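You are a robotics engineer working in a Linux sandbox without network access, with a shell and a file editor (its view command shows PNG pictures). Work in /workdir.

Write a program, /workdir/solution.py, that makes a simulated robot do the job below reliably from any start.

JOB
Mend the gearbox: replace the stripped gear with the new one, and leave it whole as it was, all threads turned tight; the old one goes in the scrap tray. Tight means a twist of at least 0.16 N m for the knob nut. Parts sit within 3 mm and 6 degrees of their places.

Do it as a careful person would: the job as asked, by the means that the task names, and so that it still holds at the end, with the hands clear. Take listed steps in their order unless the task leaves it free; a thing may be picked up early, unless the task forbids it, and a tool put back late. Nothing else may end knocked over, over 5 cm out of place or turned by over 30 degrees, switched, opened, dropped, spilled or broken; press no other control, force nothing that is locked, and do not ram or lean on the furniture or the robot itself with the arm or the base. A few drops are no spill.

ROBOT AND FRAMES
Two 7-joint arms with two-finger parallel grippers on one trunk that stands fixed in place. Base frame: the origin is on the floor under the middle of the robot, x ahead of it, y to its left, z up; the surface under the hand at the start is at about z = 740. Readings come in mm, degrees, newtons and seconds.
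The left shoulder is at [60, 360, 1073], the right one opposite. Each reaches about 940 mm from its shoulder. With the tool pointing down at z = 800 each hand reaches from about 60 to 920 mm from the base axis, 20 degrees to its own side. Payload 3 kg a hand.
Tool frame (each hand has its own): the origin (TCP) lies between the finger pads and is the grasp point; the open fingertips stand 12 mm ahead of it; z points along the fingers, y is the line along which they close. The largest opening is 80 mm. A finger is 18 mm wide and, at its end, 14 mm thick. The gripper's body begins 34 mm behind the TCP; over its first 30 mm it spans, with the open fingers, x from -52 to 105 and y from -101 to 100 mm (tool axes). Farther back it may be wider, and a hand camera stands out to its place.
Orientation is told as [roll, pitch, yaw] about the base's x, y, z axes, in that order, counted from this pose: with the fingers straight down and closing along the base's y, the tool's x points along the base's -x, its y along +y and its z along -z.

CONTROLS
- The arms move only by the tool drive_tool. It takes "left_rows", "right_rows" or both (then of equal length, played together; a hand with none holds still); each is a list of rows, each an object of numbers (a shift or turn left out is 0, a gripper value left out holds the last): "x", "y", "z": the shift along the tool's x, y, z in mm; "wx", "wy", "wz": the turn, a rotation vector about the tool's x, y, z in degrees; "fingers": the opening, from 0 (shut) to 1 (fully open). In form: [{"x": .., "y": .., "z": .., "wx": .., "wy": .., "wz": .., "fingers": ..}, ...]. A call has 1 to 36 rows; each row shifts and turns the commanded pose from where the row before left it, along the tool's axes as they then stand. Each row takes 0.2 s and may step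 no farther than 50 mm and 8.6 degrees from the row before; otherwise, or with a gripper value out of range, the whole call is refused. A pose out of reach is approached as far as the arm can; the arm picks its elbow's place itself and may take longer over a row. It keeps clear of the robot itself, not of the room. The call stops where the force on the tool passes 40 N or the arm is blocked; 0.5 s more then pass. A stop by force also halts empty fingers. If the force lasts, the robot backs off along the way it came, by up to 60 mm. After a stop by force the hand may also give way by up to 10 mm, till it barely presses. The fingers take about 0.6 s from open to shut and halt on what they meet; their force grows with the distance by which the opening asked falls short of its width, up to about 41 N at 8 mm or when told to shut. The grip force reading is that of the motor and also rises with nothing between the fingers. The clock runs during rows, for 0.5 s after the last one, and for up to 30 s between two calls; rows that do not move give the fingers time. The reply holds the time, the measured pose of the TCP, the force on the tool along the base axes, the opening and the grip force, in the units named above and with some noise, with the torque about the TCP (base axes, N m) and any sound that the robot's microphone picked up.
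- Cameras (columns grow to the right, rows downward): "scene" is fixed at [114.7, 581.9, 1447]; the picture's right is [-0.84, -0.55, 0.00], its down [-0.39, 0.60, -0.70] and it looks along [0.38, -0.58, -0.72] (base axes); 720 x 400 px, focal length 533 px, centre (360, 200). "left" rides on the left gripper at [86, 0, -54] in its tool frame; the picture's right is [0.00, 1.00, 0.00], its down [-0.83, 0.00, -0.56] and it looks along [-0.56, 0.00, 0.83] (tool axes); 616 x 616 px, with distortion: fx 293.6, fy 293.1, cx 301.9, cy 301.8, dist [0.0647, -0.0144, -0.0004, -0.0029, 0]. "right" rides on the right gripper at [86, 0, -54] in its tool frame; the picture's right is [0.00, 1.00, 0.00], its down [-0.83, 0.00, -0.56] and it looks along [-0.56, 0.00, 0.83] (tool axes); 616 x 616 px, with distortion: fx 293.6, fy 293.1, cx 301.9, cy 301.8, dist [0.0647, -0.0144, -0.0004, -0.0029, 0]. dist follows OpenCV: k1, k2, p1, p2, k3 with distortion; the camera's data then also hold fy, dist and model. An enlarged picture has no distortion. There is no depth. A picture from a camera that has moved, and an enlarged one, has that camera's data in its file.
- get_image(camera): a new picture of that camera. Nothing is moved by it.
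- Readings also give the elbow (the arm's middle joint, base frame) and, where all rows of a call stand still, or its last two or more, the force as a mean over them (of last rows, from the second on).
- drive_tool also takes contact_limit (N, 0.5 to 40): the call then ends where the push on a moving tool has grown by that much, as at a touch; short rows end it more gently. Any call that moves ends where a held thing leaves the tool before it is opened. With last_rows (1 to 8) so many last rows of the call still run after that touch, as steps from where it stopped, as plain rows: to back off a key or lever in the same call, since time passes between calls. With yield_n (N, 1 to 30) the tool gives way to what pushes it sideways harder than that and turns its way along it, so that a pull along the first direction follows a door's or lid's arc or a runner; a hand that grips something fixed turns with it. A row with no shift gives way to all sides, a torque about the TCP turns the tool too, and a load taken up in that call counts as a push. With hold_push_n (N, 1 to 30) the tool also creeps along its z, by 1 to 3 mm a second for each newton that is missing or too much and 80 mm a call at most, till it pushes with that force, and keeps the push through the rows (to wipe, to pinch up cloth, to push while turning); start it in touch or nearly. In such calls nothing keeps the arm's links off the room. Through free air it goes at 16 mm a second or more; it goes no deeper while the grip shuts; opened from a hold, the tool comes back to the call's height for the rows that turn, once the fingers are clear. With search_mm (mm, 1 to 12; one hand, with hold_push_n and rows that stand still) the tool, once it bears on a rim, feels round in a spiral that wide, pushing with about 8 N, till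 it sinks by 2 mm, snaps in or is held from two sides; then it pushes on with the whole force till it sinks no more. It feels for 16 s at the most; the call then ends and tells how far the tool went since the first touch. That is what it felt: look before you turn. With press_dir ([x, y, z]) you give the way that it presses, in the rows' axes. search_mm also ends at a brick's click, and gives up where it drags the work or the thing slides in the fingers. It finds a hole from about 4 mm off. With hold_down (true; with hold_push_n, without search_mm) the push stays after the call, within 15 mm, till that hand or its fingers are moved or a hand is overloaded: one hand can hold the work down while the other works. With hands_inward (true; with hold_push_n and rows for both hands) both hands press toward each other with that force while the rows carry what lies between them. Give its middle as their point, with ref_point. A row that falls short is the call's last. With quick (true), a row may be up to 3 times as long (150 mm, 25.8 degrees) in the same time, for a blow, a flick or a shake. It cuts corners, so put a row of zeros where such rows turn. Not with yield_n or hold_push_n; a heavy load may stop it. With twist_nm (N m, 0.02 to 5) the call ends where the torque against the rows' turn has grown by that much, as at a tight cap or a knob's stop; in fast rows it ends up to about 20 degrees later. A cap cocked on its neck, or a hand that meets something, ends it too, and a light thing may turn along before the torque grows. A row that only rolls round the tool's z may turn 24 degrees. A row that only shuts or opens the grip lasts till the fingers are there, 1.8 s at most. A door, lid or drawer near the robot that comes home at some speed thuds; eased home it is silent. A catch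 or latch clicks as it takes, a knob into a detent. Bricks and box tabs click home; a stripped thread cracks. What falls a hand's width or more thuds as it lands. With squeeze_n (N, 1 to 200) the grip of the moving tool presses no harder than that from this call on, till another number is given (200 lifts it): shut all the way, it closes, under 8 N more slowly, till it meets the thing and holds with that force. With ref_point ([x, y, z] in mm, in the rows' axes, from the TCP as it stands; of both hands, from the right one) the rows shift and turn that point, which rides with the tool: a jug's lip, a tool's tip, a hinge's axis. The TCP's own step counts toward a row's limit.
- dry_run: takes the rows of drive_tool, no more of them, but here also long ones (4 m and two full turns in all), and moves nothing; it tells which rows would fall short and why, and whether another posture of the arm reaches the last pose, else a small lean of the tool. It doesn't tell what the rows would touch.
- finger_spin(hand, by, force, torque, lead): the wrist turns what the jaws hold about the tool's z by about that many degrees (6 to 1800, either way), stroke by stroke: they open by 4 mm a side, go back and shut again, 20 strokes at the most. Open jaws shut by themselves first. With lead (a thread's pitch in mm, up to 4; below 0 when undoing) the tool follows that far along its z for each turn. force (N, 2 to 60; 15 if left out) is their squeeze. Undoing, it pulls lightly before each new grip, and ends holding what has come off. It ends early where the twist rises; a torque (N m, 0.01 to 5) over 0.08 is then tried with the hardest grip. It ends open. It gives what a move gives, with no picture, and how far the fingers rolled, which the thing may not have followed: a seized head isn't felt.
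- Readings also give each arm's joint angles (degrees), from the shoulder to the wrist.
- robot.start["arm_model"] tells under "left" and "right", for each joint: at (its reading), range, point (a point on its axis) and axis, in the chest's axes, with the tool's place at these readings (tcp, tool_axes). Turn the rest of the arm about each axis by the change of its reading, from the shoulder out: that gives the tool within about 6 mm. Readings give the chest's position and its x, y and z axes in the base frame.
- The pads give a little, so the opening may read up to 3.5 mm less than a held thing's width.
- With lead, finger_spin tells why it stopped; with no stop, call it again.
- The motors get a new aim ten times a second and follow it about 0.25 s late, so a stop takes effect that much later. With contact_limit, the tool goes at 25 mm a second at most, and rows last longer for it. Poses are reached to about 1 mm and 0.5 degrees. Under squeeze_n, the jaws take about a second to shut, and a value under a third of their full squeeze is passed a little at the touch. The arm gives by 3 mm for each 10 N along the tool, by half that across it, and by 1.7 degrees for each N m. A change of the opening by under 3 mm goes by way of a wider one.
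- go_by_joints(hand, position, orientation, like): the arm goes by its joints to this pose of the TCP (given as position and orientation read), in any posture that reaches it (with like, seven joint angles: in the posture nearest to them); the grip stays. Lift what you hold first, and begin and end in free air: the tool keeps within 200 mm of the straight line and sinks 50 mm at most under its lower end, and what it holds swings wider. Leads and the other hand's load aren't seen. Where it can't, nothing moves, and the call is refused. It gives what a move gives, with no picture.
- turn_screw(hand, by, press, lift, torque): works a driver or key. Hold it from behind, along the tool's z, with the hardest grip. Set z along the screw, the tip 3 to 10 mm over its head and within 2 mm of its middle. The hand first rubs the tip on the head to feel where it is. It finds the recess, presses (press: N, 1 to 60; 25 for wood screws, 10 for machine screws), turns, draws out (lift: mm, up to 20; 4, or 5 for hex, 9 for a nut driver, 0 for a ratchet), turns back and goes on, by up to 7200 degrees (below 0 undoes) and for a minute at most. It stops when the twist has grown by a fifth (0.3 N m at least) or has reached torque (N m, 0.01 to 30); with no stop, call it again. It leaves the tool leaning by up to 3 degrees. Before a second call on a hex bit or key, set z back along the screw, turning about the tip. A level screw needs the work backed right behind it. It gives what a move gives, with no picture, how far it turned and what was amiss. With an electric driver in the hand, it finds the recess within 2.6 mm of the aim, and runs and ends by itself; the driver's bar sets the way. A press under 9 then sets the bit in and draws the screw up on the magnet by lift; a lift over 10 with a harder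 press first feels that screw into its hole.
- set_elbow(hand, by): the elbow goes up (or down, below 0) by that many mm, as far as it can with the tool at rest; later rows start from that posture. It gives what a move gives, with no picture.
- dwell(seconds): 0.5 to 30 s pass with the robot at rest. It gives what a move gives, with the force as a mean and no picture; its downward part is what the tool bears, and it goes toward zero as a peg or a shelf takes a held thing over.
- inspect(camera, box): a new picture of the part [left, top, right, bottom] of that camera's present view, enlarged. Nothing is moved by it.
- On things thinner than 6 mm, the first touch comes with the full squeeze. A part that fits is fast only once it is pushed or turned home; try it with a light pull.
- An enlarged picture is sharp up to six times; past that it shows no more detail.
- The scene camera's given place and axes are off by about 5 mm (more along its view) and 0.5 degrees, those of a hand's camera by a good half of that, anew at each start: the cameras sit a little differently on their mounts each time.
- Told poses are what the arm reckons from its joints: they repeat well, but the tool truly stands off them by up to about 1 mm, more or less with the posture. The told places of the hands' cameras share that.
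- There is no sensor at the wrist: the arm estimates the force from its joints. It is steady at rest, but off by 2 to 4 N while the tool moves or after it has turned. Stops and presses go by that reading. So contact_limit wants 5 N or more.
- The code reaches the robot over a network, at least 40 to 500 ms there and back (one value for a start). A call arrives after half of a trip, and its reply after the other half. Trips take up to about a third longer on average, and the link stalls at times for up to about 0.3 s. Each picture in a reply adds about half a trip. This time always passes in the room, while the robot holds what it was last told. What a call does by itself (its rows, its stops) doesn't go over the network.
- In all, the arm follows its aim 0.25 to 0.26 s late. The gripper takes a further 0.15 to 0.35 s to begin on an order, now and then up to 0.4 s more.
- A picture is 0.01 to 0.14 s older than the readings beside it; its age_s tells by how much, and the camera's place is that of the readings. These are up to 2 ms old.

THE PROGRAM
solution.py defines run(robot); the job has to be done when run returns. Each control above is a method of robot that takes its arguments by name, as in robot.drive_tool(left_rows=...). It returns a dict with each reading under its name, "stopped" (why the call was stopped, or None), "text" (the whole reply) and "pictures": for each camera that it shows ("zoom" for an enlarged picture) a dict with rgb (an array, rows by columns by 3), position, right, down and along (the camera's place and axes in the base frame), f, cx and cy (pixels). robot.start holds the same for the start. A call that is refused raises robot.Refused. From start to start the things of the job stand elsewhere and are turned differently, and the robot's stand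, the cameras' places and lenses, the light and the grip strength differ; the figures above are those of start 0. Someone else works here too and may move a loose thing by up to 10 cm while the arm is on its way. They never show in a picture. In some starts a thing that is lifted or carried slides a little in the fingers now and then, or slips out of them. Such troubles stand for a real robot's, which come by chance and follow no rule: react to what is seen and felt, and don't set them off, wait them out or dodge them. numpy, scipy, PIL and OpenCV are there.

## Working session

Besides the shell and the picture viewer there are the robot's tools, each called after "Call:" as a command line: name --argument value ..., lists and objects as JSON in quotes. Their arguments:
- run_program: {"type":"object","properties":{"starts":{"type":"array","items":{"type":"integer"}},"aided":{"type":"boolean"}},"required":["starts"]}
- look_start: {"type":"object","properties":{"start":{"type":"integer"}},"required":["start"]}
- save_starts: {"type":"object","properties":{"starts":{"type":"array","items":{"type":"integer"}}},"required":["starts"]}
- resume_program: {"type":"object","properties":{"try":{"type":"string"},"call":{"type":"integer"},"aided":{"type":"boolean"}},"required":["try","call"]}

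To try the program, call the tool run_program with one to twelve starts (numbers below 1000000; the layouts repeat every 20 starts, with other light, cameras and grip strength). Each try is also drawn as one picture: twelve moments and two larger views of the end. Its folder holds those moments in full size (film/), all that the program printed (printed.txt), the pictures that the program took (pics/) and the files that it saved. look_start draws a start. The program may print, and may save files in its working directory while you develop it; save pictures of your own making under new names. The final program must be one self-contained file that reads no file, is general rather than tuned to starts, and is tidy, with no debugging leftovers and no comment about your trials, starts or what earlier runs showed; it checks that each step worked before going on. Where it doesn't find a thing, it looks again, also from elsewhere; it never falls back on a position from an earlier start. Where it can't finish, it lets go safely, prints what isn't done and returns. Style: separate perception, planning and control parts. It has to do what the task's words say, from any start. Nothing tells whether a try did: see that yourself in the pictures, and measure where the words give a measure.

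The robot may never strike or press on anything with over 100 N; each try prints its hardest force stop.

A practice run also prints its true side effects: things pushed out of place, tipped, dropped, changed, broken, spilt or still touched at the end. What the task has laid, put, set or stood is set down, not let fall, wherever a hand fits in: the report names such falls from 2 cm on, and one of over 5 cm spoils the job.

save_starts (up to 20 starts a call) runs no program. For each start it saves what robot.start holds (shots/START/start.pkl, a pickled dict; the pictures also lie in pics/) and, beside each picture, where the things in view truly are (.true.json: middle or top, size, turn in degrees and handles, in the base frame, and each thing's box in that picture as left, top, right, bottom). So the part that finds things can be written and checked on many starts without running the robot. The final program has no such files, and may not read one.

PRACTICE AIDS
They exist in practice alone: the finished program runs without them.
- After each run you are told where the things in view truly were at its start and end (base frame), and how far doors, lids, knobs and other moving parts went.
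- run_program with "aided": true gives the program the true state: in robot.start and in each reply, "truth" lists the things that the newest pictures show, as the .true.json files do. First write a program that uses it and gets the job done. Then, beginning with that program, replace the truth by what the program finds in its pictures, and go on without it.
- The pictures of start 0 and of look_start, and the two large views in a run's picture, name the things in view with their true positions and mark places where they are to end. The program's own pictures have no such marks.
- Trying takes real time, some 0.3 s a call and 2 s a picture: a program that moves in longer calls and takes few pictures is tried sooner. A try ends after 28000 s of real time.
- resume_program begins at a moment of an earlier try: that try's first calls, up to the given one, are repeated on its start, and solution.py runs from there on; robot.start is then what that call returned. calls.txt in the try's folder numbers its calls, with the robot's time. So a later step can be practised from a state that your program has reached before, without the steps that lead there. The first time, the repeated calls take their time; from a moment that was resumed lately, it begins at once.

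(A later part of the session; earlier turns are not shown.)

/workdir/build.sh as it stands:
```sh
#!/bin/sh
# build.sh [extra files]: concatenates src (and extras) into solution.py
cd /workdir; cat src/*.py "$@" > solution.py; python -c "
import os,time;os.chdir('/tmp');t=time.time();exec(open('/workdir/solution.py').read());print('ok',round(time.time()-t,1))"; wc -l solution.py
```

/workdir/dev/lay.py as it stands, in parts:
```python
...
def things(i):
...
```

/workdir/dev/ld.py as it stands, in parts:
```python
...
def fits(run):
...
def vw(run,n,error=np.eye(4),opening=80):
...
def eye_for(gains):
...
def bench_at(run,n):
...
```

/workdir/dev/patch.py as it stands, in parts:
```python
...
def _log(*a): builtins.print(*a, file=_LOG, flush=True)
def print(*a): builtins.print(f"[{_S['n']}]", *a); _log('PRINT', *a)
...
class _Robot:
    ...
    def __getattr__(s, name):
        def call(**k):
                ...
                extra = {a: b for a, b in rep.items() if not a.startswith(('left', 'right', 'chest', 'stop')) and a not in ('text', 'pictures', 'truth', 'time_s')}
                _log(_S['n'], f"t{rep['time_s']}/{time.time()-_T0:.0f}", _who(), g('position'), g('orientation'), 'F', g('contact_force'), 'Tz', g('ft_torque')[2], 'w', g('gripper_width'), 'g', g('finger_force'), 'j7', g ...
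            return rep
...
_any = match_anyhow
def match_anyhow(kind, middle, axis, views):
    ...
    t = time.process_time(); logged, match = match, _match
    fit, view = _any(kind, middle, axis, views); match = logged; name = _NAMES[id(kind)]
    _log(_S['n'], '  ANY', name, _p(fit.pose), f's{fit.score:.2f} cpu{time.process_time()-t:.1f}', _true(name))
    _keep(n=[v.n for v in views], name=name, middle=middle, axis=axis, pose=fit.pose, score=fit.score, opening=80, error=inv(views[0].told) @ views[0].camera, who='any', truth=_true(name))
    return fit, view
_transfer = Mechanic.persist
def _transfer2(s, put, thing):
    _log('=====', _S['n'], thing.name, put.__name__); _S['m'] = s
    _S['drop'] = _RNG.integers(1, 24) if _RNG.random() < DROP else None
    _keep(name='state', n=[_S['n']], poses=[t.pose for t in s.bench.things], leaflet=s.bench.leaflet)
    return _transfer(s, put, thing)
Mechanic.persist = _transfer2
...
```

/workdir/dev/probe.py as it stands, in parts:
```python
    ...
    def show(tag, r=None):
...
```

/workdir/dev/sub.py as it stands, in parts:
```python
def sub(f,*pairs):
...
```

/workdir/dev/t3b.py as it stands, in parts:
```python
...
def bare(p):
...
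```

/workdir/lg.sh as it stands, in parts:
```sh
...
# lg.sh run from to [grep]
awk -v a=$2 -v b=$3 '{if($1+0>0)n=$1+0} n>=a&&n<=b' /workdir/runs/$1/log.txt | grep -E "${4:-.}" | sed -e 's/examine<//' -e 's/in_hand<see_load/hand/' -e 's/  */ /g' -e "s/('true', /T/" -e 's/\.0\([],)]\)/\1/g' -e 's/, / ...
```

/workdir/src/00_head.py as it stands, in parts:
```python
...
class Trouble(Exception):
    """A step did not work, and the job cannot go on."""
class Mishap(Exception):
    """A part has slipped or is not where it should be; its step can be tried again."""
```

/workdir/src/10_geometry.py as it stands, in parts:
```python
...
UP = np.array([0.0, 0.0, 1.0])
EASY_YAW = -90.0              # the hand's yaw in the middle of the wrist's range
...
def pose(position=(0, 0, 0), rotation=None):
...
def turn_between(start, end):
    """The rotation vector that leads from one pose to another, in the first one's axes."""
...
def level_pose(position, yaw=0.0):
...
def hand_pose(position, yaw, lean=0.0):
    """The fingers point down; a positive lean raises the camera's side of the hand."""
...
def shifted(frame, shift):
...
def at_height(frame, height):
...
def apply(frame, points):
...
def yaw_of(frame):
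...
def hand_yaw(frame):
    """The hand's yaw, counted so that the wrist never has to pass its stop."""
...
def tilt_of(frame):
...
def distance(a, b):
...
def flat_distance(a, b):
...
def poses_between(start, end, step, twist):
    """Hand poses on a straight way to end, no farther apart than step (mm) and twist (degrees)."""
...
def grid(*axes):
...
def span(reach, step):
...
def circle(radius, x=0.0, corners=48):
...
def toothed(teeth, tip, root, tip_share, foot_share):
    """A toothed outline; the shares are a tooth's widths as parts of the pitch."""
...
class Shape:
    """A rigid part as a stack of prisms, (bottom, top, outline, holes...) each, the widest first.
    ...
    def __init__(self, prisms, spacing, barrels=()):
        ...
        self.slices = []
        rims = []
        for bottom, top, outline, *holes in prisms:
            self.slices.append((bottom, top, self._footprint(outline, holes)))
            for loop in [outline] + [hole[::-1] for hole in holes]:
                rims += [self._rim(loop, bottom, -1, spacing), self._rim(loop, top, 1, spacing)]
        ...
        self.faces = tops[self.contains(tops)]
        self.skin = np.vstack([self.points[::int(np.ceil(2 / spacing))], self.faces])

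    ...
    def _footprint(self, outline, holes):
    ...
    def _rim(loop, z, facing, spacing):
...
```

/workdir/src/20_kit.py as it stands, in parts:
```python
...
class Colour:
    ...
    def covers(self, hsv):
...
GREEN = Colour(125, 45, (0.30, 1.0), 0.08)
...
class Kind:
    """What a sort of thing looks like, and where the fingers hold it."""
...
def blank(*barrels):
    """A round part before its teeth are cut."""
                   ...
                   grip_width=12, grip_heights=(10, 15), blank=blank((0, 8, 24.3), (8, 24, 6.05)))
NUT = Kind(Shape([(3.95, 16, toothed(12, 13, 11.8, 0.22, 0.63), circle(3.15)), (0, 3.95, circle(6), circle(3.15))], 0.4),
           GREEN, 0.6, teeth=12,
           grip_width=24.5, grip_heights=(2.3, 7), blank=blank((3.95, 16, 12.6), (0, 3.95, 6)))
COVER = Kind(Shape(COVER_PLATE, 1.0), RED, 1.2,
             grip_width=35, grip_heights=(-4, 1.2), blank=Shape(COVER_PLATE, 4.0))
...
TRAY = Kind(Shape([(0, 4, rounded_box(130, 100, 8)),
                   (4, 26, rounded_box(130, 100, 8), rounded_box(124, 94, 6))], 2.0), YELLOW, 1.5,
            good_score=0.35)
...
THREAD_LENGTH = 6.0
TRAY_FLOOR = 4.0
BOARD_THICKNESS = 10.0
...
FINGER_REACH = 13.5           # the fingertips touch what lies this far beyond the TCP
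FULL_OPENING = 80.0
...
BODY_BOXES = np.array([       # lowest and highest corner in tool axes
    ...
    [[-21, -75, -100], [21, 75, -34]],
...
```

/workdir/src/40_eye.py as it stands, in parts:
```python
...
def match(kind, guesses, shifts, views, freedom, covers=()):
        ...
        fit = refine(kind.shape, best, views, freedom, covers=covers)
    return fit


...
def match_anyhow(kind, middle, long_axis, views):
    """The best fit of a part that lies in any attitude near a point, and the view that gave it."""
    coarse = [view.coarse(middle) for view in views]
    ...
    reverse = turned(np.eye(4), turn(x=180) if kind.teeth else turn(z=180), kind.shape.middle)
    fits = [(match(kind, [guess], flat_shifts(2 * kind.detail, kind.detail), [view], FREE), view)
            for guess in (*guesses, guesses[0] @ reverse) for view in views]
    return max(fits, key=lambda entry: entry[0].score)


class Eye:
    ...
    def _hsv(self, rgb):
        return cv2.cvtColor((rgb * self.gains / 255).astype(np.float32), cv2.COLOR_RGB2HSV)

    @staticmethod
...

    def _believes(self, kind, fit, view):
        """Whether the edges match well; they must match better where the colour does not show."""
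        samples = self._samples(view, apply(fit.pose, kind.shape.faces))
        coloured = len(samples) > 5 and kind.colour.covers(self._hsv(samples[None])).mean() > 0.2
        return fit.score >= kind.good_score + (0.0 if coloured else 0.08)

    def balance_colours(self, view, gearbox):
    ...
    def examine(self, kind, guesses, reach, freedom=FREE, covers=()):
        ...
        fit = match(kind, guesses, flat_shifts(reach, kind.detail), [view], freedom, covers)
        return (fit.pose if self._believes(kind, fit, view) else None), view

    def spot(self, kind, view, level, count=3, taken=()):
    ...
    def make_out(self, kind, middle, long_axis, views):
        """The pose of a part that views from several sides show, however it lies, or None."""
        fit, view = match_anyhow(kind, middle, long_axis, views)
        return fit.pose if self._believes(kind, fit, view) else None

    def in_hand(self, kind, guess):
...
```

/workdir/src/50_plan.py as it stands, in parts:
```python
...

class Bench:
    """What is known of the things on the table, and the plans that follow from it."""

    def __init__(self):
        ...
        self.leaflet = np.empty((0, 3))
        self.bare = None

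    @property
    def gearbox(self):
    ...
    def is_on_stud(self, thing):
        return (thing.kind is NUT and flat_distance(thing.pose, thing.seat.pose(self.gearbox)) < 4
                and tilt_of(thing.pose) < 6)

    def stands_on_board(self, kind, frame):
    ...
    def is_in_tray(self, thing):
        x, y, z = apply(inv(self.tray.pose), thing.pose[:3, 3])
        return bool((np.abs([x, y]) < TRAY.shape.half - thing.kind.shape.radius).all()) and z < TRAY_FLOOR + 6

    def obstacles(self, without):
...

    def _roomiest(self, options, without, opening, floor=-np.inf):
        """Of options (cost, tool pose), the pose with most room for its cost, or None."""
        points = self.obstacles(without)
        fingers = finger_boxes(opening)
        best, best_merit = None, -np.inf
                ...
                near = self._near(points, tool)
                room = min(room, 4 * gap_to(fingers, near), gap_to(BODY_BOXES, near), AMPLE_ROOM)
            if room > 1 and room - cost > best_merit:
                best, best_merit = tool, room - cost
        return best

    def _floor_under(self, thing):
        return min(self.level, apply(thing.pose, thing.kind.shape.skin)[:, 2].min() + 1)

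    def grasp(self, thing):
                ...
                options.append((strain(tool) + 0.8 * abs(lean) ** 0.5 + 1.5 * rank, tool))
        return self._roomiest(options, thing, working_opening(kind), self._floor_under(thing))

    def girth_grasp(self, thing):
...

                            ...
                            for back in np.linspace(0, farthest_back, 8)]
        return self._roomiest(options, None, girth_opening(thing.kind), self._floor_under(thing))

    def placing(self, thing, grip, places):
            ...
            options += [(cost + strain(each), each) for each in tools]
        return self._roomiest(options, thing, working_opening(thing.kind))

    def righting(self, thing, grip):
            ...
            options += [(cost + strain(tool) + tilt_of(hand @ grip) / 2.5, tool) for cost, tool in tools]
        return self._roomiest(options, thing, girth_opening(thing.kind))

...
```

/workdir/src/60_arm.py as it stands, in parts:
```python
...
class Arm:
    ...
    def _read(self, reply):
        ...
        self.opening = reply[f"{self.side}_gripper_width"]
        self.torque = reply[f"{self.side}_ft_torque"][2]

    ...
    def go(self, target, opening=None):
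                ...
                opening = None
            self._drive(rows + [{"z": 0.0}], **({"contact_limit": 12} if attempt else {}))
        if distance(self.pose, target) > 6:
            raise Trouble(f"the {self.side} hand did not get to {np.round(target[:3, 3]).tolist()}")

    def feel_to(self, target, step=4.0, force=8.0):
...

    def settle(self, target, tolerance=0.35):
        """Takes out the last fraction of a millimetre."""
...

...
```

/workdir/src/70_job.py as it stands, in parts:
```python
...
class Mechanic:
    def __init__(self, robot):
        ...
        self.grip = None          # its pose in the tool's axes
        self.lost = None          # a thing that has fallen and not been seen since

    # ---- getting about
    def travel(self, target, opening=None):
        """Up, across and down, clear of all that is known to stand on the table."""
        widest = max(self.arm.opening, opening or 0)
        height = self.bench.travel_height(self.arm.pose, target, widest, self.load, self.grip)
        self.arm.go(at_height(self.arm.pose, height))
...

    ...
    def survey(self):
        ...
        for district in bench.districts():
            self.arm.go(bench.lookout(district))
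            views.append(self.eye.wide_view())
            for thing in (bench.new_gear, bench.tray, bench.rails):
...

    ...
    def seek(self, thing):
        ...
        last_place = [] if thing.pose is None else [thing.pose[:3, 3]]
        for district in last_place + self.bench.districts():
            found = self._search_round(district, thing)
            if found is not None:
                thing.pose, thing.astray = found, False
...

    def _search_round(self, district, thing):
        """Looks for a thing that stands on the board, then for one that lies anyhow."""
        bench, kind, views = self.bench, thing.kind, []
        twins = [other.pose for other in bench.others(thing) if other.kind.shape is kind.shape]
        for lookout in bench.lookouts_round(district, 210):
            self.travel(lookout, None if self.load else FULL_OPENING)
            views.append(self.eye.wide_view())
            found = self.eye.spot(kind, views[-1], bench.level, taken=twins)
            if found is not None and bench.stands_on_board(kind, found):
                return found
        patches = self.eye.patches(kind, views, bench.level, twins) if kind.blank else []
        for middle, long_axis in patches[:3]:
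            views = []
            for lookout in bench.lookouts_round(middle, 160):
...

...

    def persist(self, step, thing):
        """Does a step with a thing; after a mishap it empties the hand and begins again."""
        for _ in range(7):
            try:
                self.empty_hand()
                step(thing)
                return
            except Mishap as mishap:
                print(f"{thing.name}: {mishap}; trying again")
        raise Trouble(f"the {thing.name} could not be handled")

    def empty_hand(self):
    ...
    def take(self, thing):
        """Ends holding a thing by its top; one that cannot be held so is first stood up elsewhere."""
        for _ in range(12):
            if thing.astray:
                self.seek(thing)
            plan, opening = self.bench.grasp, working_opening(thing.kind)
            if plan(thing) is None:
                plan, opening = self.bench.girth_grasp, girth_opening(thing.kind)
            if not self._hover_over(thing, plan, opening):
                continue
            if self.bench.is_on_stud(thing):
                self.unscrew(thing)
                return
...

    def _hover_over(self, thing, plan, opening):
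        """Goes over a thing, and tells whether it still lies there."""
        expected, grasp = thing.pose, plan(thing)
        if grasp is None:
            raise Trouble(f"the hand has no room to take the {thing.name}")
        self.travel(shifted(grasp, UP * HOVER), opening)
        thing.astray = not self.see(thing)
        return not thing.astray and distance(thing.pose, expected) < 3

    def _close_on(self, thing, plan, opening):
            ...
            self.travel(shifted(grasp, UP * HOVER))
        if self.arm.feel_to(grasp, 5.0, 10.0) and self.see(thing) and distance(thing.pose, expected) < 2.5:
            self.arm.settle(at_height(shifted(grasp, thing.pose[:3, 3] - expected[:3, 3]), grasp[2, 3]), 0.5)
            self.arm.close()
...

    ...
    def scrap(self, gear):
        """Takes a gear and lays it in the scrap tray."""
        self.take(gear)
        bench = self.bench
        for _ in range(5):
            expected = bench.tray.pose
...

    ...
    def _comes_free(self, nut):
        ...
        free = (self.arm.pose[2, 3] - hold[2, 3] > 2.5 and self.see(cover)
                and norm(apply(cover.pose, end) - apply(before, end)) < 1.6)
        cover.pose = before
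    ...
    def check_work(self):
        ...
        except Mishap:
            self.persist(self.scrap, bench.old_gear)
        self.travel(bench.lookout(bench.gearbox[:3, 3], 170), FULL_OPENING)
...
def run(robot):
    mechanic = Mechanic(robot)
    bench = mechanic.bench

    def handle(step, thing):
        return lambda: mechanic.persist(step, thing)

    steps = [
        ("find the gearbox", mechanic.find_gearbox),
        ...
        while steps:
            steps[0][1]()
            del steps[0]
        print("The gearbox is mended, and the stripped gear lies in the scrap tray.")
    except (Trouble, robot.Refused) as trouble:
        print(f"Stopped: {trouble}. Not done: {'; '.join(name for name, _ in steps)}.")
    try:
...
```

```bash
cd /workdir; rm -rf /tmp/src_014; cp -r src /tmp/src_014; cat > /tmp/e.py <<'E'
exec(open('dev/sub.py').read())
sub('src/10_geometry.py',
('''        rims = []
        for bottom, top, outline, *holes in prisms:
            self.slices.append((bottom, top, self._footprint(outline, holes)))
''','''        rims, walls = [], []
        for bottom, top, outline, *holes in prisms:
            self.slices.append((bottom, top, self._footprint(outline, holes)))
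            walls += [self._rim(outline, z, 0, 6.0)[0] for z in np.arange(bottom + 7, top - 2, 7)]
'''),
('''self.skin = np.vstack([self.points[::int(np.ceil(2 / spacing))], self.faces])''',
 '''self.skin = np.vstack([self.points[::int(np.ceil(2 / spacing))], self.faces, *walls])'''))
sub('src/20_kit.py',
('''NUT = Kind(Shape([(3.95, 16, toothed(12, 13, 11.8, 0.22, 0.63), circle(3.15)), (0, 3.95, circle(6), circle(3.15))], 0.4),
           GREEN, 0.6, teeth=12,
           grip_width=24.5, grip_heights=(2.3, 7), blank=blank((3.95, 16, 12.6), (0, 3.95, 6)))''',
'''NUT = Kind(Shape([(3.95, 16, toothed(12, 13, 11.8, 0.22, 0.63), circle(3.15)),
                  (0, 3.95, circle(6.5), circle(3.15))], 0.4),
           GREEN, 0.6, teeth=12,
           grip_width=24.5, grip_heights=(2.3, 7), blank=blank((3.95, 16, 12.6), (0, 3.95, 6.5)))'''))
sub('src/40_eye.py',
('''        return cv2.cvtColor((rgb * self.gains / 255).astype(np.float32), cv2.COLOR_RGB2HSV)
''','''        """Colours under balanced light; what is overexposed stays white."""
        balanced = np.minimum(rgb * self.gains / 255, self.gains.min())
        return cv2.cvtColor(balanced.astype(np.float32), cv2.COLOR_RGB2HSV)
'''),
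('''    def _believes(self, kind, fit, view):
        """Whether the edges match well; they must match better where the colour does not show."""
        samples = self._samples(view, apply(fit.pose, kind.shape.faces))
        coloured = len(samples) > 5 and kind.colour.covers(self._hsv(samples[None])).mean() > 0.2
        return fit.score >= kind.good_score + (0.0 if coloured else 0.08)
''','''    def _shows_colour(self, kind, frame, view):
        samples = self._samples(view, apply(frame, kind.shape.faces * [1, 1, 0] + kind.shape.middle))
        return len(samples) > 5 and kind.colour.covers(self._hsv(samples[None])).mean() > 0.2

    def _believes(self, kind, fit, view, expected=False):
        """Whether the edges match well enough; less will do for a part in its colour and expected place."""
        if not self._shows_colour(kind, fit.pose, view):
            return fit.score >= kind.good_score + 0.08
        return fit.score >= kind.good_score * (0.75 if expected else 1.0)
'''),
('''        return (fit.pose if self._believes(kind, fit, view) else None), view
''','''        expected = freedom == FREE and distance(fit.pose, guesses[0]) < 1.5
        return (fit.pose if self._believes(kind, fit, view, expected) else None), view
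'''),
('''        fit, view = match_anyhow(kind, middle, long_axis, views)
        return fit.pose if self._believes(kind, fit, view) else None
''','''        found = match_anyhow(kind, middle, long_axis, views).pose
        witnesses = 0
        for view in views:
            fit = search(kind.shape, [found], flat_shifts(3, kind.detail), kind.detail, [view], (0, 1, 2))
            witnesses += self._shows_colour(kind, fit.pose, view) and self._believes(kind, fit, view, True)
        return found if witnesses >= 2 else None
'''),
('''    """The best fit of a part that lies in any attitude near a point, and the view that gave it."""''',
 '''    """The best fit of a part that lies in any attitude near a point."""'''),
('''    fits = [(match(kind, [guess], flat_shifts(2 * kind.detail, kind.detail), [view], FREE), view)
            for guess in (*guesses, guesses[0] @ reverse) for view in views]
    return max(fits, key=lambda entry: entry[0].score)
''','''    return best_first(match(kind, [guess], flat_shifts(2 * kind.detail, kind.detail), [view], FREE)
                      for guess in (*guesses, guesses[0] @ reverse) for view in views)[0]
'''))
sub('src/50_plan.py',
('''class Bench:
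''','''def pressing_opening(kind):
    """On the cover the fingertips press either side of its middle window."""
    return 0.0 if kind.teeth else 36.0


class Bench:
'''),
('''        self.bare = None

''','''        self.bare = None          # a map of how far each cell lies inside the bare board
        self.bumps = []           # tool poses on the way to which the hand has met something

'''),
('''        x, y, z = apply(inv(self.tray.pose), thing.pose[:3, 3])
        return bool((np.abs([x, y]) < TRAY.shape.half - thing.kind.shape.radius).all()) and z < TRAY_FLOOR + 6
''','''        skin = apply(inv(self.tray.pose) @ thing.pose, thing.kind.shape.skin)
        return bool((np.abs(skin[:, :2]) < TRAY.shape.half).all()) and skin[:, 2].min() < TRAY_FLOOR + 6

    def board_points(self):
        return grid(MAP_X[::2], MAP_Y[::2], [self.level])[self.bare[::2, ::2].ravel() > 0]

    def is_far_from_board(self, point):
        return norm(self.board_points()[:, :2] - point[:2], axis=1).min() > 60
'''),
('''    def _roomiest(self, options, without, opening, floor=-np.inf):
        """Of options (cost, tool pose), the pose with most room for its cost, or None."""
        points = self.obstacles(without)
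''','''    def _roomiest(self, options, points, opening, floor=-np.inf):
        """Of options (cost, tool pose), the pose with most room among the points for its cost, or None."""
'''),
('''gap_to(BODY_BOXES, near), AMPLE_ROOM)
''','''gap_to(BODY_BOXES, near), AMPLE_ROOM)
                room -= 3 * sum(distance(tool, bump) + norm(turn_between(tool, bump)) < 20 for bump in self.bumps)
'''),
('''    def _floor_under(self, thing):
        return min(self.level, apply(thing.pose, thing.kind.shape.skin)[:, 2].min() + 1)
''','''    def _best_grasp(self, options, thing, points, opening):
        """The roomiest way to take a thing; for one that has fallen off the board, that is in the way too."""
        floor = min(self.level, apply(thing.pose, thing.kind.shape.skin)[:, 2].min() + 1)
        if floor < self.level - BOARD_THICKNESS / 2:
            points = np.vstack([points, self.board_points()])
        return self._roomiest(options, points, opening, floor)
'''),
('''self._roomiest(options, thing, working_opening(kind), self._floor_under(thing))''','''self._best_grasp(options, thing, self.obstacles(thing), working_opening(kind))'''),
('''        return self._roomiest(options, None, girth_opening(thing.kind), self._floor_under(thing))
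''','''        return self._best_grasp(options, thing, self.obstacles(None), girth_opening(thing.kind))

    def _ways_out(self, thing):
        """Shifts that slide a part over the board without running it into anything, the most freeing first."""
        outline = apply(thing.pose, thing.kind.shape.skin)
        taken, board = (cKDTree(points[:, :2]) for points in (self.obstacles(thing), self.board_points()))
        before = np.minimum(taken.query(outline[:, :2])[0], 50)
        ways = []
        for heading in circle(1.0, corners=24) @ self.gearbox[:3, :2].T:
            for length in np.arange(5.0, 2 * thing.kind.shape.radius + 20, 5.0):
                moved = (outline + length * heading)[:, :2]
                gaps = np.minimum(taken.query(moved)[0], 50)
                if (gaps < 3).sum() > (before < 3).sum() or board.query(moved.mean(0))[0] > 30:
                    break
                ways.append((gaps.mean() - before.mean() - length / 100, length * heading))
        return [shift for gain, shift in sorted(ways, key=lambda way: -way[0]) if gain > 0]

    def dragging(self, thing):
        """For a part that the fingers cannot get round: (a pose that presses on it, a shift that frees it)."""
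        skin, middle = (apply(thing.pose, points) for points in (thing.kind.shape.skin, thing.kind.shape.middle))
        opening = pressing_opening(thing.kind)
        middle[2] = skin[norm(skin[:, :2] - middle[:2], axis=1) < opening / 2 + 10, 2].max()
        yaws = EASY_YAW + HAND_TURNS if thing.kind.teeth else yaw_of(thing.pose) + np.array([-90, 90])
        options = []
        for yaw, lean in grid(yaws, span(24, 8)):
            tool = hand_pose(middle, yaw, lean) @ pose((8 * np.sign(lean), 0, -FINGER_REACH))
            options.append((strain(tool) + abs(lean) / 8, tool))
        points = self.obstacles(thing)
        for shift in self._ways_out(thing)[:40:2]:
            passed = np.vstack([points - share * shift for share in np.linspace(0, 1, int(norm(shift) / 12) + 2)])
            tool = self._roomiest(options, passed, opening)
            if tool is not None:
                return tool, shift
        raise Trouble(f"the hand has no room to take the {thing.name}")
'''),
('''self._roomiest(options, thing, working_opening(thing.kind))''','''self._roomiest(options, self.obstacles(thing), working_opening(thing.kind))'''),
('''self._roomiest(options, thing, girth_opening(thing.kind))''','''self._roomiest(options, self.obstacles(thing), girth_opening(thing.kind))'''),
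('''        return (thing.kind is NUT and flat_distance(thing.pose, thing.seat.pose(self.gearbox)) < 4
                and tilt_of(thing.pose) < 6)
''','''        """Whether a thing is a nut that may be in its thread, and not just perched askew on the stud's end."""
        seat = thing.seat.pose(self.gearbox)
        return (thing.kind is NUT and flat_distance(thing.pose, seat) < 5
                and (tilt_of(thing.pose) < 2.5 or thing.pose[2, 3] - seat[2, 3] < THREAD_LENGTH - 1))
'''))
sub('src/60_arm.py',
('''        self.torque = reply''','''        self.joints = reply[f"{self.side}_joint angles"]
        self.torque = reply'''),
('''            self._drive(rows + [{"z": 0.0}], **({"contact_limit": 12} if attempt else {}))
        if distance(self.pose, target) > 6:
            raise Trouble(f"the {self.side} hand did not get to {np.round(target[:3, 3]).tolist()}")
''','''            unhindered = self._drive(rows + [{"z": 0.0}], **({"contact_limit": 12} if attempt else {}))
        if distance(self.pose, target) > 6 or norm(turn_between(self.pose, target)) > 6:
            if unhindered:
                raise Mishap(f"the {self.side} arm did not reach")
            raise Trouble(f"something is in the way of the {self.side} hand")

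    @property
    def is_contorted(self):
        """Whether the upper arm has wound itself up, which leads to the joints' ends."""
        return abs(self.joints[2]) > 65

    def unwind(self):
        """Goes by the joints to a posture with the elbow up; the hand needs free air round it."""
        x, y = self.pose[:2, 3] - SHOULDER
        like = [-np.degrees(np.arctan2(y, x)), 10, 0, self.joints[3], 0, 55, -45]
        self._read(self.robot.go_by_joints(hand=self.side, position=self.pose[:3, 3].tolist(),
                                           orientation=[0.0, 0.0, EASY_YAW], like=list(map(float, like))))
'''))
sub('src/70_job.py',
('''        self.lost = None          # a thing that has fallen and not been seen since
''',''),
('''        widest = max(self.arm.opening, opening or 0)
''','''        if self.arm.is_contorted:
            self.arm.go(at_height(self.arm.pose, HIGH))
            self.arm.unwind()
        widest = max(self.arm.opening, opening or 0)
'''),
('''            self.arm.go(bench.lookout(district))
''','''            self.travel(bench.lookout(district))
'''),
('''        for district in last_place + self.bench.districts():
            found = self._search_round(district, thing)
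''','''        for places in (last_place, self.bench.districts()):
            found = self._search_round(places, thing)
'''),
('''    def _search_round(self, district, thing):
        """Looks for a thing that stands on the board, then for one that lies anyhow."""
        bench, kind, views = self.bench, thing.kind, []
        twins = [other.pose for other in bench.others(thing) if other.kind.shape is kind.shape]
        for lookout in bench.lookouts_round(district, 210):
            self.travel(lookout, None if self.load else FULL_OPENING)
            views.append(self.eye.wide_view())
            found = self.eye.spot(kind, views[-1], bench.level, taken=twins)
            if found is not None and bench.stands_on_board(kind, found):
                return found
        patches = self.eye.patches(kind, views, bench.level, twins) if kind.blank else []
        for middle, long_axis in patches[:3]:
''','''    def _search_round(self, places, thing):
        """Looks round some places for a thing that stands on the board, then for one that lies anyhow."""
        bench, kind, patches = self.bench, thing.kind, []
        twins = [other.pose for other in bench.others(thing) if other.kind.shape is kind.shape]
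        for place in places:
            views = []
            for lookout in bench.lookouts_round(place, 210):
                self.travel(lookout, None if self.load else FULL_OPENING)
                views.append(self.eye.wide_view())
                found = self.eye.spot(kind, views[-1], bench.level, taken=twins)
                if found is not None and bench.stands_on_board(kind, found):
                    return found
            if kind.blank:
                patches += self.eye.patches(kind, views, bench.level, twins)[:5]
        patches.sort(key=lambda patch: bench.is_far_from_board(patch[0]))
        for middle, long_axis in patches[:3 * len(places)]:
'''),
('''    def persist(self, step, thing):
        """Does a step with a thing; after a mishap it empties the hand and begins again."""
        for _ in range(7):
            try:
                self.empty_hand()
                step(thing)
                return
            except Mishap as mishap:
                print(f"{thing.name}: {mishap}; trying again")
        raise Trouble(f"the {thing.name} could not be handled")
''','''    def persist(self, name, step, *things):
        """Does a step; after a mishap it empties the hand and begins again."""
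        for _ in range(7):
            try:
                self.empty_hand()
                step(*things)
                return
            except Mishap as mishap:
                print(f"Trying again to {name}: {mishap}.")
        raise Trouble(f"all tries to {name} have failed")
'''),
('''        """Ends holding a thing by its top; one that cannot be held so is first stood up elsewhere."""
        for _ in range(12):
''','''        """Ends holding a thing by its top; one that cannot be held so is first freed or stood up."""
        self.bench.bumps.clear()
        for _ in range(16):
'''),
('''            if not self._hover_over(thing, plan, opening):
                continue
''','''            if plan(thing) is None:
                self._drag_out(thing)
                continue
            if not self._hover_over(thing, plan(thing), opening):
                continue
'''),
('''    def _hover_over(self, thing, plan, opening):
        """Goes over a thing, and tells whether it still lies there."""
        expected, grasp = thing.pose, plan(thing)
        if grasp is None:
            raise Trouble(f"the hand has no room to take the {thing.name}")
        self.travel(shifted(grasp, UP * HOVER), opening)
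        thing.astray = not self.see(thing)
        return not thing.astray and distance(thing.pose, expected) < 3
''','''    def _hover_over(self, thing, tool, opening):
        """Goes over a thing, and tells whether it still lies there."""
        expected = thing.pose
        self.travel(shifted(tool, UP * HOVER), opening)
        thing.astray = not self.see(thing)
        return not thing.astray and distance(thing.pose, expected) < 3

    def _drag_out(self, thing):
        """Sets the fingertips lightly on a hemmed-in part and slides it into the open."""
        tool, shift = self.bench.dragging(thing)
        if not self._hover_over(thing, tool, pressing_opening(thing.kind)):
            return
        self.arm.feel_to(shifted(tool, 3 * UP), 5.0, 10.0)
        self.arm.feel_to(shifted(tool, -1.5 * UP), 1.0, 10.0)
        if distance(self.arm.pose, tool) < 4:
            self.arm.slide(shift)
        else:
            self.bench.bumps.append(tool)
        self.rise(HOVER)
        thing.pose, thing.astray = shifted(thing.pose, shift), True
'''),
('''        if self.arm.feel_to(grasp, 5.0, 10.0) and self.see(thing) and distance(thing.pose, expected) < 2.5:
''','''        if not self.arm.feel_to(grasp, 5.0, 10.0):
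            self.bench.bumps.append(grasp)
        elif self.see(thing) and distance(thing.pose, expected) < 2.5:
'''),
('''        """Takes a gear and lays it in the scrap tray."""
        self.take(gear)
        bench = self.bench
''','''        """Takes a gear and lays it in the scrap tray, unless it has tumbled in out of the fingers' reach."""
        bench = self.bench
        if gear.astray:
            self.seek(gear)
        if bench.is_in_tray(gear) and bench.grasp(gear) is None:
            return
        self.take(gear)
'''),
('''                and norm(apply(cover.pose, end) - apply(before, end)) < 1.6)''','''                and apply(cover.pose, end)[2] - apply(before, end)[2] < 1.5)'''),
('''            self.persist(self.scrap, bench.old_gear)''','''            self.scrap(bench.old_gear)'''),
('''    bench = mechanic.bench

    def handle(step, thing):
        return lambda: mechanic.persist(step, thing)

''','''    bench = mechanic.bench
'''),
('''            steps[0][1]()
''','''            mechanic.persist(*steps[0])
'''),
("for name, _ in steps","for name, *_ in steps"))
import re
s=open('src/70_job.py').read(); s=re.sub(r'handle\((mechanic\.\w+, [^)]*)\)\),',r'\1),',s); open('src/70_job.py','w').write(s)
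sub('src/60_arm.py',
('''    def settle(self''','''    def slide(self, shift):
        """Moves along while the fingertips keep a light push on what is under them."""
        self.follow(poses_between(self.pose, shifted(self.pose, shift), 5.0, 4.0), hold_push_n=6, contact_limit=14)

    def settle(self'''))
sub('dev/patch.py',
("fit, view = _any(kind, middle, axis, views); match","fit = _any(kind, middle, axis, views); match"),
("    return fit, view\n","    return fit\n"),
('''def _transfer2(s, put, thing):
    _log('=====', _S['n'], thing.name, put.__name__); _S['m'] = s''','''def _transfer2(s, name, put, *things):
    _log('=====', _S['n'], name); _S['m'] = s'''),
("return _transfer(s, put, thing)","return _transfer(s, name, put, *things)"),
("'j7', g('joint angles')[6]","'J', ','.join(str(round(a)) for a in g('joint angles'))"))
E
python /tmp/e.py; tail -32 src/70_job.py; cat dev/t9.py | head -20; sed -i "s/-e 's\/ j7 \[-0-9.\]\*\/\/'/-e \"\${J:-s\/ J [-0-9,]*\/\/}\"/" lg.sh; cat lg.sh
```

```text
# The job
# ======================================================================================

def run(robot):
    mechanic = Mechanic(robot)
    bench = mechanic.bench
    steps = [
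        ("find the gearbox", mechanic.find_gearbox),
        ("find the new gear and the scrap tray", mechanic.survey),
        ("take off the first knob nut", mechanic.park, bench.nuts[0]),
        ("take off the second knob nut", mechanic.park, bench.nuts[1]),
        ("take off the cover", mechanic.park, bench.cover),
        ("take out the orange gear", mechanic.park, bench.orange_gear),
        ("lay the stripped gear in the scrap tray", mechanic.scrap, bench.old_gear),
        ("fit the new gear", mechanic.fit, bench.new_gear),
        ("put the orange gear back", mechanic.fit, bench.orange_gear),
        ("put the cover back", mechanic.fit, bench.cover),
        ("screw the first knob nut tight", mechanic.screw_on, bench.nuts[0]),
        ("screw the second knob nut tight", mechanic.screw_on, bench.nuts[1]),
        ("check the finished work", mechanic.check_work),
    ]
    try:
        while steps:
            mechanic.persist(*steps[0])
            del steps[0]
        print("The gearbox is mended, and the stripped gear lies in the scrap tray.")
    except (Trouble, robot.Refused) as trouble:
        print(f"Stopped: {trouble}. Not done: {'; '.join(name for name, *_ in steps)}.")
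    try:
        mechanic.withdraw()
    except (Trouble, Mishap, robot.Refused) as trouble:
        print(f"The hand could not be taken clear: {trouble}.")
exec(open('/workdir/dev/ld.py').read())
import sys,os
for r in sorted(glob.glob('runs/'+sys.argv[1]+'_*')):
    run=os.path.basename(r); F=fits(run); pin=None; line=''; prev=None; lastn=None
    for f in F:
        if f['name'] in('PIN20','PIN16.4'): pin=f['pose'][:3,3]; line+=' | '
        elif f['name'].startswith('PIN'): pin=None
        elif pin is not None and 'who' in f and f['name'].endswith('GEAR') and f['n']!=lastn:
            d=lambda g:'(%+.1f %+.1f)'%tuple(g['pose'][:2,3]-pin[:2]); lastn=f['n']
            if '_push_home' in f['who'] and '_align' in prev['who']: line+=d(prev)+('X' if f['pose'][2,3]-pin[2]>12 else 'ok')+' '
            if 'see<fit' in f['who']: line+='=>'+d(f)
            prev=f
    print(run[9:],line)
#!/bin/sh
# lg.sh run from to [grep]
awk -v a=$2 -v b=$3 '{if($1+0>0)n=$1+0} n>=a&&n<=b' /workdir/runs/$1/log.txt | grep -E "${4:-.}" | sed -e 's/examine<//' -e 's/in_hand<see_load/hand/' -e 's/  */ /g' -e "s/('true', /T/" -e 's/\.0\([],)]\)/\1/g' -e 's/, /,/g' -e 's/ cpu0\.[0-9]//' -e 's/ t[0-9.]*\/[0-9]*//' -e "${J:-s/ J [-0-9,]*//}" -e 's/stopped in row/row/' -e 's/(left hand)//' | cut -c1-${W:-175}
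```

```bash
cd /workdir; python dev/t9.py 014; cat > /tmp/a.py <<'E'
exec(open('/workdir/dev/ld.py').read())
import os
def d(T): return None if T is None else (T[:3,3].round(1).tolist(), round(hand_yaw(T)), round(180-tilt_of(T)))
for run,n,k,P in (('014_start10',190,'cover',level_pose((450,201.8,748),-89.8)),('018',0,0,0),('014_start18',140,'nuts',level_pose((466.9,-60.1,750),0))):
    if not n: continue
    b,e=bench_at(run,n); t=b.cover if k=='cover' else b.nuts[1]; t.pose=P
    for i in range(3):
        t0=time.time(); g=b.grasp(t); gg=b.girth_grasp(t); print(run,'grasp',d(g),'girth',d(gg),round(time.time()-t0,1))
        if g is not None: break
        t0=time.time(); tool,s=b.dragging(t); print('   drag',d(tool),s,round(time.time()-t0,1)); t.pose=shifted(t.pose,s)
for r in sorted(glob.glob('/workdir/runs/01[34]_*')):
    run=os.path.basename(r); F=fits(run); sv=[f for f in F if f['name']=='survey']
    if not sv: continue
    e=eye_for(sv[0]['gains'])
    for f in F:
        if f.get('who')=='any':
            vs=[vw(run,n,f['error']) for n in f['n']]; p=e.make_out(globals()[f['name']],f['middle'],f['axis'],vs)
            print(run,f['n'][-1],f['name'],'old',f['pose'][:3,3].round(),round(tilt_of(f['pose'])),round(f['score'],2),'new',None if p is None else (p[:3,3].round(),round(tilt_of(p))),[(np.array(c).astype(int).tolist(),t) for c,y,t in f['truth']])
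E
python /tmp/a.py
```

```text
0  | (+1.0 -0.6)ok =>(-0.3 +0.4) | (+0.2 +0.1)ok =>(-0.1 -0.1)
10 
13 
15 
16  |  | (-0.1 +0.3)X =>(+0.1 -0.1) | (-0.1 -0.0)ok =>(-0.6 -0.4)
18 
19  |  | (+0.1 +0.3)X =>(+0.2 +0.2) | (-0.5 -0.2)ok =>(-0.5 +0.1)
4 
7  | (-0.1 +0.2)ok =>(-0.1 +0.5) |  | (-0.1 +0.2)ok =>(-0.2 +0.1)
9  | (-0.1 -0.3)ok =>(+0.0 -0.1) |  | (-0.0 +0.1)ok =>(-0.0 +0.5)
014_start10 grasp None girth None 0.3
   drag ([456.0, 201.8, 767.5], 0, 8) [ -0.19 200.     0.  ] 0.4
014_start10 grasp ([449.8, 401.8, 762.7], -90, 0) girth ([449.8, 401.8, 763.0], -90, 0) 0.2
014_start18 grasp None girth ([457.1, -58.4, 770.3], -190, 44) 9.7
   drag ([466.9, -58.3, 781.6], -90, 24) [-39.   -22.45   0.  ] 0.9
014_start18 grasp ([427.9, -82.6, 765.8], -15, 0) girth ([427.4, -83.4, 766.8], -120, 8) 0.8Traceback (most recent call last):
  File "/tmp/a.py", line 12, in <module>
    run=os.path.basename(r); F=fits(run); sv=[f for f in F if f['name']=='survey']
                               ~~~~^^^^^
  File "<string>", line 22, in fits
FileNotFoundError: [Errno 2] No such file or directory: '/workdir/runs/013_start0/fits.pkl'
```

```bash
cd /workdir; sed -i 's/01\[34\]_/014_/; s/^for run,n,k,P in (.*/for run,n,k,P in ():/' /tmp/a.py; python /tmp/a.py; cat > dev/mkresume.py <<'E'
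# mkresume.py RUN n first_step astray_index [extra code]
import sys,base64,zlib
exec(open('/workdir/dev/ld.py').read())
run,n,step,idx=sys.argv[1],*map(int,sys.argv[2:5]); b,e=bench_at(run,n); sv=[f for f in fits(run) if f['name']=='survey'][0]
st=dict(poses=[None if t.pose is None else t.pose.tolist() for t in b.things],leaflet=b.leaflet.round().astype(int).tolist(),bare=b.bare.round().astype(int).tolist(),gains=sv['gains'].tolist(),error=sv['error'].tolist())
open('/workdir/dev/resume.py','w').write(f'''
import json, zlib, base64
_ST = json.loads(zlib.decompress(base64.b64decode({base64.b64encode(zlib.compress(json.dumps(st).encode()))!r})))
_persist3 = Mechanic.persist; _K = [0]
def _persist4(s, name, step, *things):
    _K[0] += 1
    if _K[0] == 1:
        for t, p in zip(s.bench.things, _ST['poses']): t.pose = None if p is None else np.array(p)
        s.bench.leaflet = np.array(_ST['leaflet'], float); s.bench.bare = np.array(_ST['bare'], float); s.eye.gains = np.array(_ST['gains']); s.eye.mount_error = np.array(_ST['error'])
        if {idx} >= 0: t = s.bench.things[{idx}]; t.astray = True; t.pose = pose((*s.arm.pose[:2, 3], s.bench.level))
    if {step} <= _K[0] - 1 <= LAST: _persist3(s, name, step, *things)
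Mechanic.persist = _persist4; LAST = {step}
_run2 = run
def run(robot):
    robot.start = robot.get_image(camera='left') if 'left' not in robot.start.get('pictures', {{}}) else robot.start
    _run2(robot)
'''+'\n'.join(sys.argv[5:])+'\n')
E
python dev/mkresume.py 014_start10 189 4 3; ./build.sh dev/patch.py dev/resume.py
```

```text
014_start0 365 NUT old [464. 179. 822.] 0 0.94 new (array([464., 179., 822.]), 0) [([464, 179, 830], 0), ([389, -35, 758], 0)]
014_start0 482 NUT old [463.  19. 821.] 0 0.94 new (array([463.,  19., 821.]), 0) [([463, 179, 824], 0), ([463, 19, 830], 0)]
014_start13 158 NUT old [462. -42. 745.] 0 0.82 new (array([462., -42., 766.]), 180) [([514, 265, 758], 0), ([462, -42, 758], 180)]
014_start13 190 NUT old [441. -36. 746.] 0 0.82 new (array([441., -35., 766.]), 180) [([514, 265, 758], 0), ([441, -36, 758], 180)]
014_start15 63 NEW_GEAR old [ 326. -134.  759.] 78 0.79 new None [([499, 350, 759], 0)]
014_start16 174 COVER old [512.  -1. 811.] 1 0.87 new (array([512.,  -1., 811.]), 1) [([512, -1, 813], 0)]
014_start19 278 NEW_GEAR old [427.  18. 769.] 144 0.73 new (array([427.,  18., 769.]), 144) [([432, 18, 761], 144)]
014_start19 320 NEW_GEAR old [420. 245. 770.] 90 0.55 new (array([420., 245., 770.]), 90) [([420, 255, 771], 90)]
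014_start4 178 NUT old [588.  43. 742.] 24 0.92 new (array([587.,  43., 742.]), 24) [([523, 300, 758], 0), ([590, 44, 750], 24)]
014_start7 232 ORANGE_GEAR old [463. 370. 754.] 10 0.8 new (array([463., 370., 754.]), 10) [([464, 371, 766], 10)]
014_start9 160 NUT old [389. -23. 761.] 90 0.77 new (array([389., -23., 761.]), 90) [([463, 311, 758], 0), ([382, -27, 762], 90)]
[0] ok 0.3
1964 solution.py
```

Call:
resume_program --try "014_start10" --call 189 --aided true

```text
start 10: the program ran to its end; ended at 325 s after 1 calls; force stops 0; side effects: none; picture: runs/017_start10/film.png
truly, at the start (base frame, mm): blue gear middle [513.0, 224.0, 789.0], turned -90.0 degrees; new gear middle [532.0, 453.0, 759.0], turned 45.0 degrees; orange gear middle [513.0, 164.0, 812.0], turned -90.0 degrees; gearbox cover middle [513.0, 200.0, 813.0], turned -90.0 degrees; knob nut middle [513.0, 280.0, 824.0], turned -90.0 degrees; knob nut middle [513.0, 120.0, 824.0], turned -90.0 degrees; stripped gear middle [513.0, 195.0, 799.0], turned -90.0 degrees; scrap tray top [566.0, 41.0, 754.0], turned -1.0 degrees; scrap tray middle [566.0, 41.0, 763.0], turned -1.0 degrees; gearbox base middle [513.0, 200.0, 786.0], turned -90.0 degrees; gearbox repair board middle [478.0, 200.0, 751.0], turned -90.0 degrees; gearbox leaflet middle [759.0, 246.0, 873.0], turned -93.0 degrees
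truly, at the end (base frame, mm): blue gear middle [514.0, 223.0, 789.0], turned -90.0 degrees; new gear middle [532.0, 452.0, 759.0], turned 45.0 degrees; orange gear middle [514.0, 163.0, 812.0], turned -90.0 degrees; gearbox cover middle [449.0, 203.0, 752.0], turned -90.0 degrees; knob nut middle [513.0, 365.0, 758.0], turned -146.0 degrees; knob nut middle [513.0, -70.0, 758.0], turned -113.0 degrees; stripped gear middle [514.0, 194.0, 799.0], turned -90.0 degrees; gearbox repair board middle [478.0, 200.0, 751.0], turned -90.0 degrees; gearbox base middle [514.0, 199.0, 786.0], turned -90.0 degrees; scrap tray middle [566.0, 40.0, 763.0], turned -1.0 degrees; gearbox leaflet middle [759.0, 246.0, 873.0], turned -93.0 degrees; black patch lead middle [598.0, -543.0, 743.0]; red patch lead middle [598.0, -688.0, 743.0]; black patch plug middle [699.0, -498.0, 746.0], turned -90.0 degrees
[0] Traceback (most recent call last):
  File "solution.py", line 1946, in run
    try: _run(_Robot(robot))
         ~~~~^^^^^^^^^^^^^^^
  File "solution.py", line 1828, in run
    mechanic = Mechanic(robot)
  File "solution.py", line 1337, in __init__
    self.arm, self.idle_arm = Arm(robot, "left"), Arm(robot, "right")
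                              ~~~^^^^^^^^^^^^^^^
  File "solution.py", line 1210, in __init__
    self._read(robot.start)
    ~~~~~~~~~~^^^^^^^^^^^^^
  File "solution.py", line 1213, in _read
    tilt = Rotation.from_euler("xyz", reply[f"{self.side}_orientation"], degrees=True).as_matrix()
                                      ~~~~~^^^^^^^^^^^^^^^^^^^^^^^^^^^^
KeyError: 'left_orientation'
```

```bash
cd /workdir; sed -i "s/robot.start = robot.get_image(camera='left') if .*/robot.start = dict(robot.start, pictures=robot.get_image(camera='left')['pictures'])/" dev/mkresume.py; python dev/mkresume.py 014_start10 189 4 3; ./build.sh dev/patch.py dev/resume.py
```

```text
[0] ok 0.4
1964 solution.py
```

Call:
resume_program --try "014_start10" --call 189 --aided true

```text
start 10: the program ran to its end; ended at 435 s after 71 calls; force stops 1, the hardest at 40 N; side effects: none; picture: runs/018_start10/film.png
truly, at the start (base frame, mm): blue gear middle [513.0, 224.0, 789.0], turned -90.0 degrees; new gear middle [532.0, 453.0, 759.0], turned 45.0 degrees; orange gear middle [513.0, 164.0, 812.0], turned -90.0 degrees; gearbox cover middle [513.0, 200.0, 813.0], turned -90.0 degrees; knob nut middle [513.0, 280.0, 824.0], turned -90.0 degrees; knob nut middle [513.0, 120.0, 824.0], turned -90.0 degrees; stripped gear middle [513.0, 195.0, 799.0], turned -90.0 degrees; scrap tray top [566.0, 41.0, 754.0], turned -1.0 degrees; scrap tray middle [566.0, 41.0, 763.0], turned -1.0 degrees; gearbox base middle [513.0, 200.0, 786.0], turned -90.0 degrees; gearbox repair board middle [478.0, 200.0, 751.0], turned -90.0 degrees; gearbox leaflet middle [759.0, 246.0, 873.0], turned -93.0 degrees
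truly, at the end (base frame, mm): blue gear middle [514.0, 223.0, 789.0], turned -90.0 degrees; new gear middle [532.0, 453.0, 759.0], turned 45.0 degrees; orange gear middle [514.0, 163.0, 812.0], turned -90.0 degrees; gearbox cover middle [457.0, 414.0, 752.0], turned -89.0 degrees; knob nut middle [513.0, 365.0, 758.0], turned -146.0 degrees; knob nut middle [513.0, -70.0, 758.0], turned -113.0 degrees; stripped gear middle [514.0, 194.0, 799.0], turned -90.0 degrees; scrap tray top [566.0, 41.0, 754.0], turned -1.0 degrees; gearbox base middle [514.0, 199.0, 786.0], turned -90.0 degrees; gearbox repair board middle [478.0, 200.0, 751.0], turned -90.0 degrees; black patch lead middle [598.0, -543.0, 743.0]; gearbox leaflet middle [759.0, 246.0, 873.0], turned -93.0 degrees; red patch lead middle [598.0, -688.0, 743.0]; black patch plug middle [699.0, -498.0, 746.0], turned -90.0 degrees
[41] Trying again to take off the cover: the left arm did not reach.
[45] Trying again to take off the cover: the left arm did not reach.
[49] Trying again to take off the cover: the left arm did not reach.
[53] Trying again to take off the cover: the left arm did not reach.
[57] Trying again to take off the cover: the left arm did not reach.
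[61] Trying again to take off the cover: the left arm did not reach.
[65] Trying again to take off the cover: the left arm did not reach.
[65] Stopped: all tries to take off the cover have failed. Not done: take off the cover; take out the orange gear; lay the stripped gear in the scrap tray; fit the new gear; put the orange gear back; put the cover back; screw the first knob nut tight; screw the second knob nut tight; check the finished work.
[70] The hand could not be taken clear: the left arm did not reach.
```

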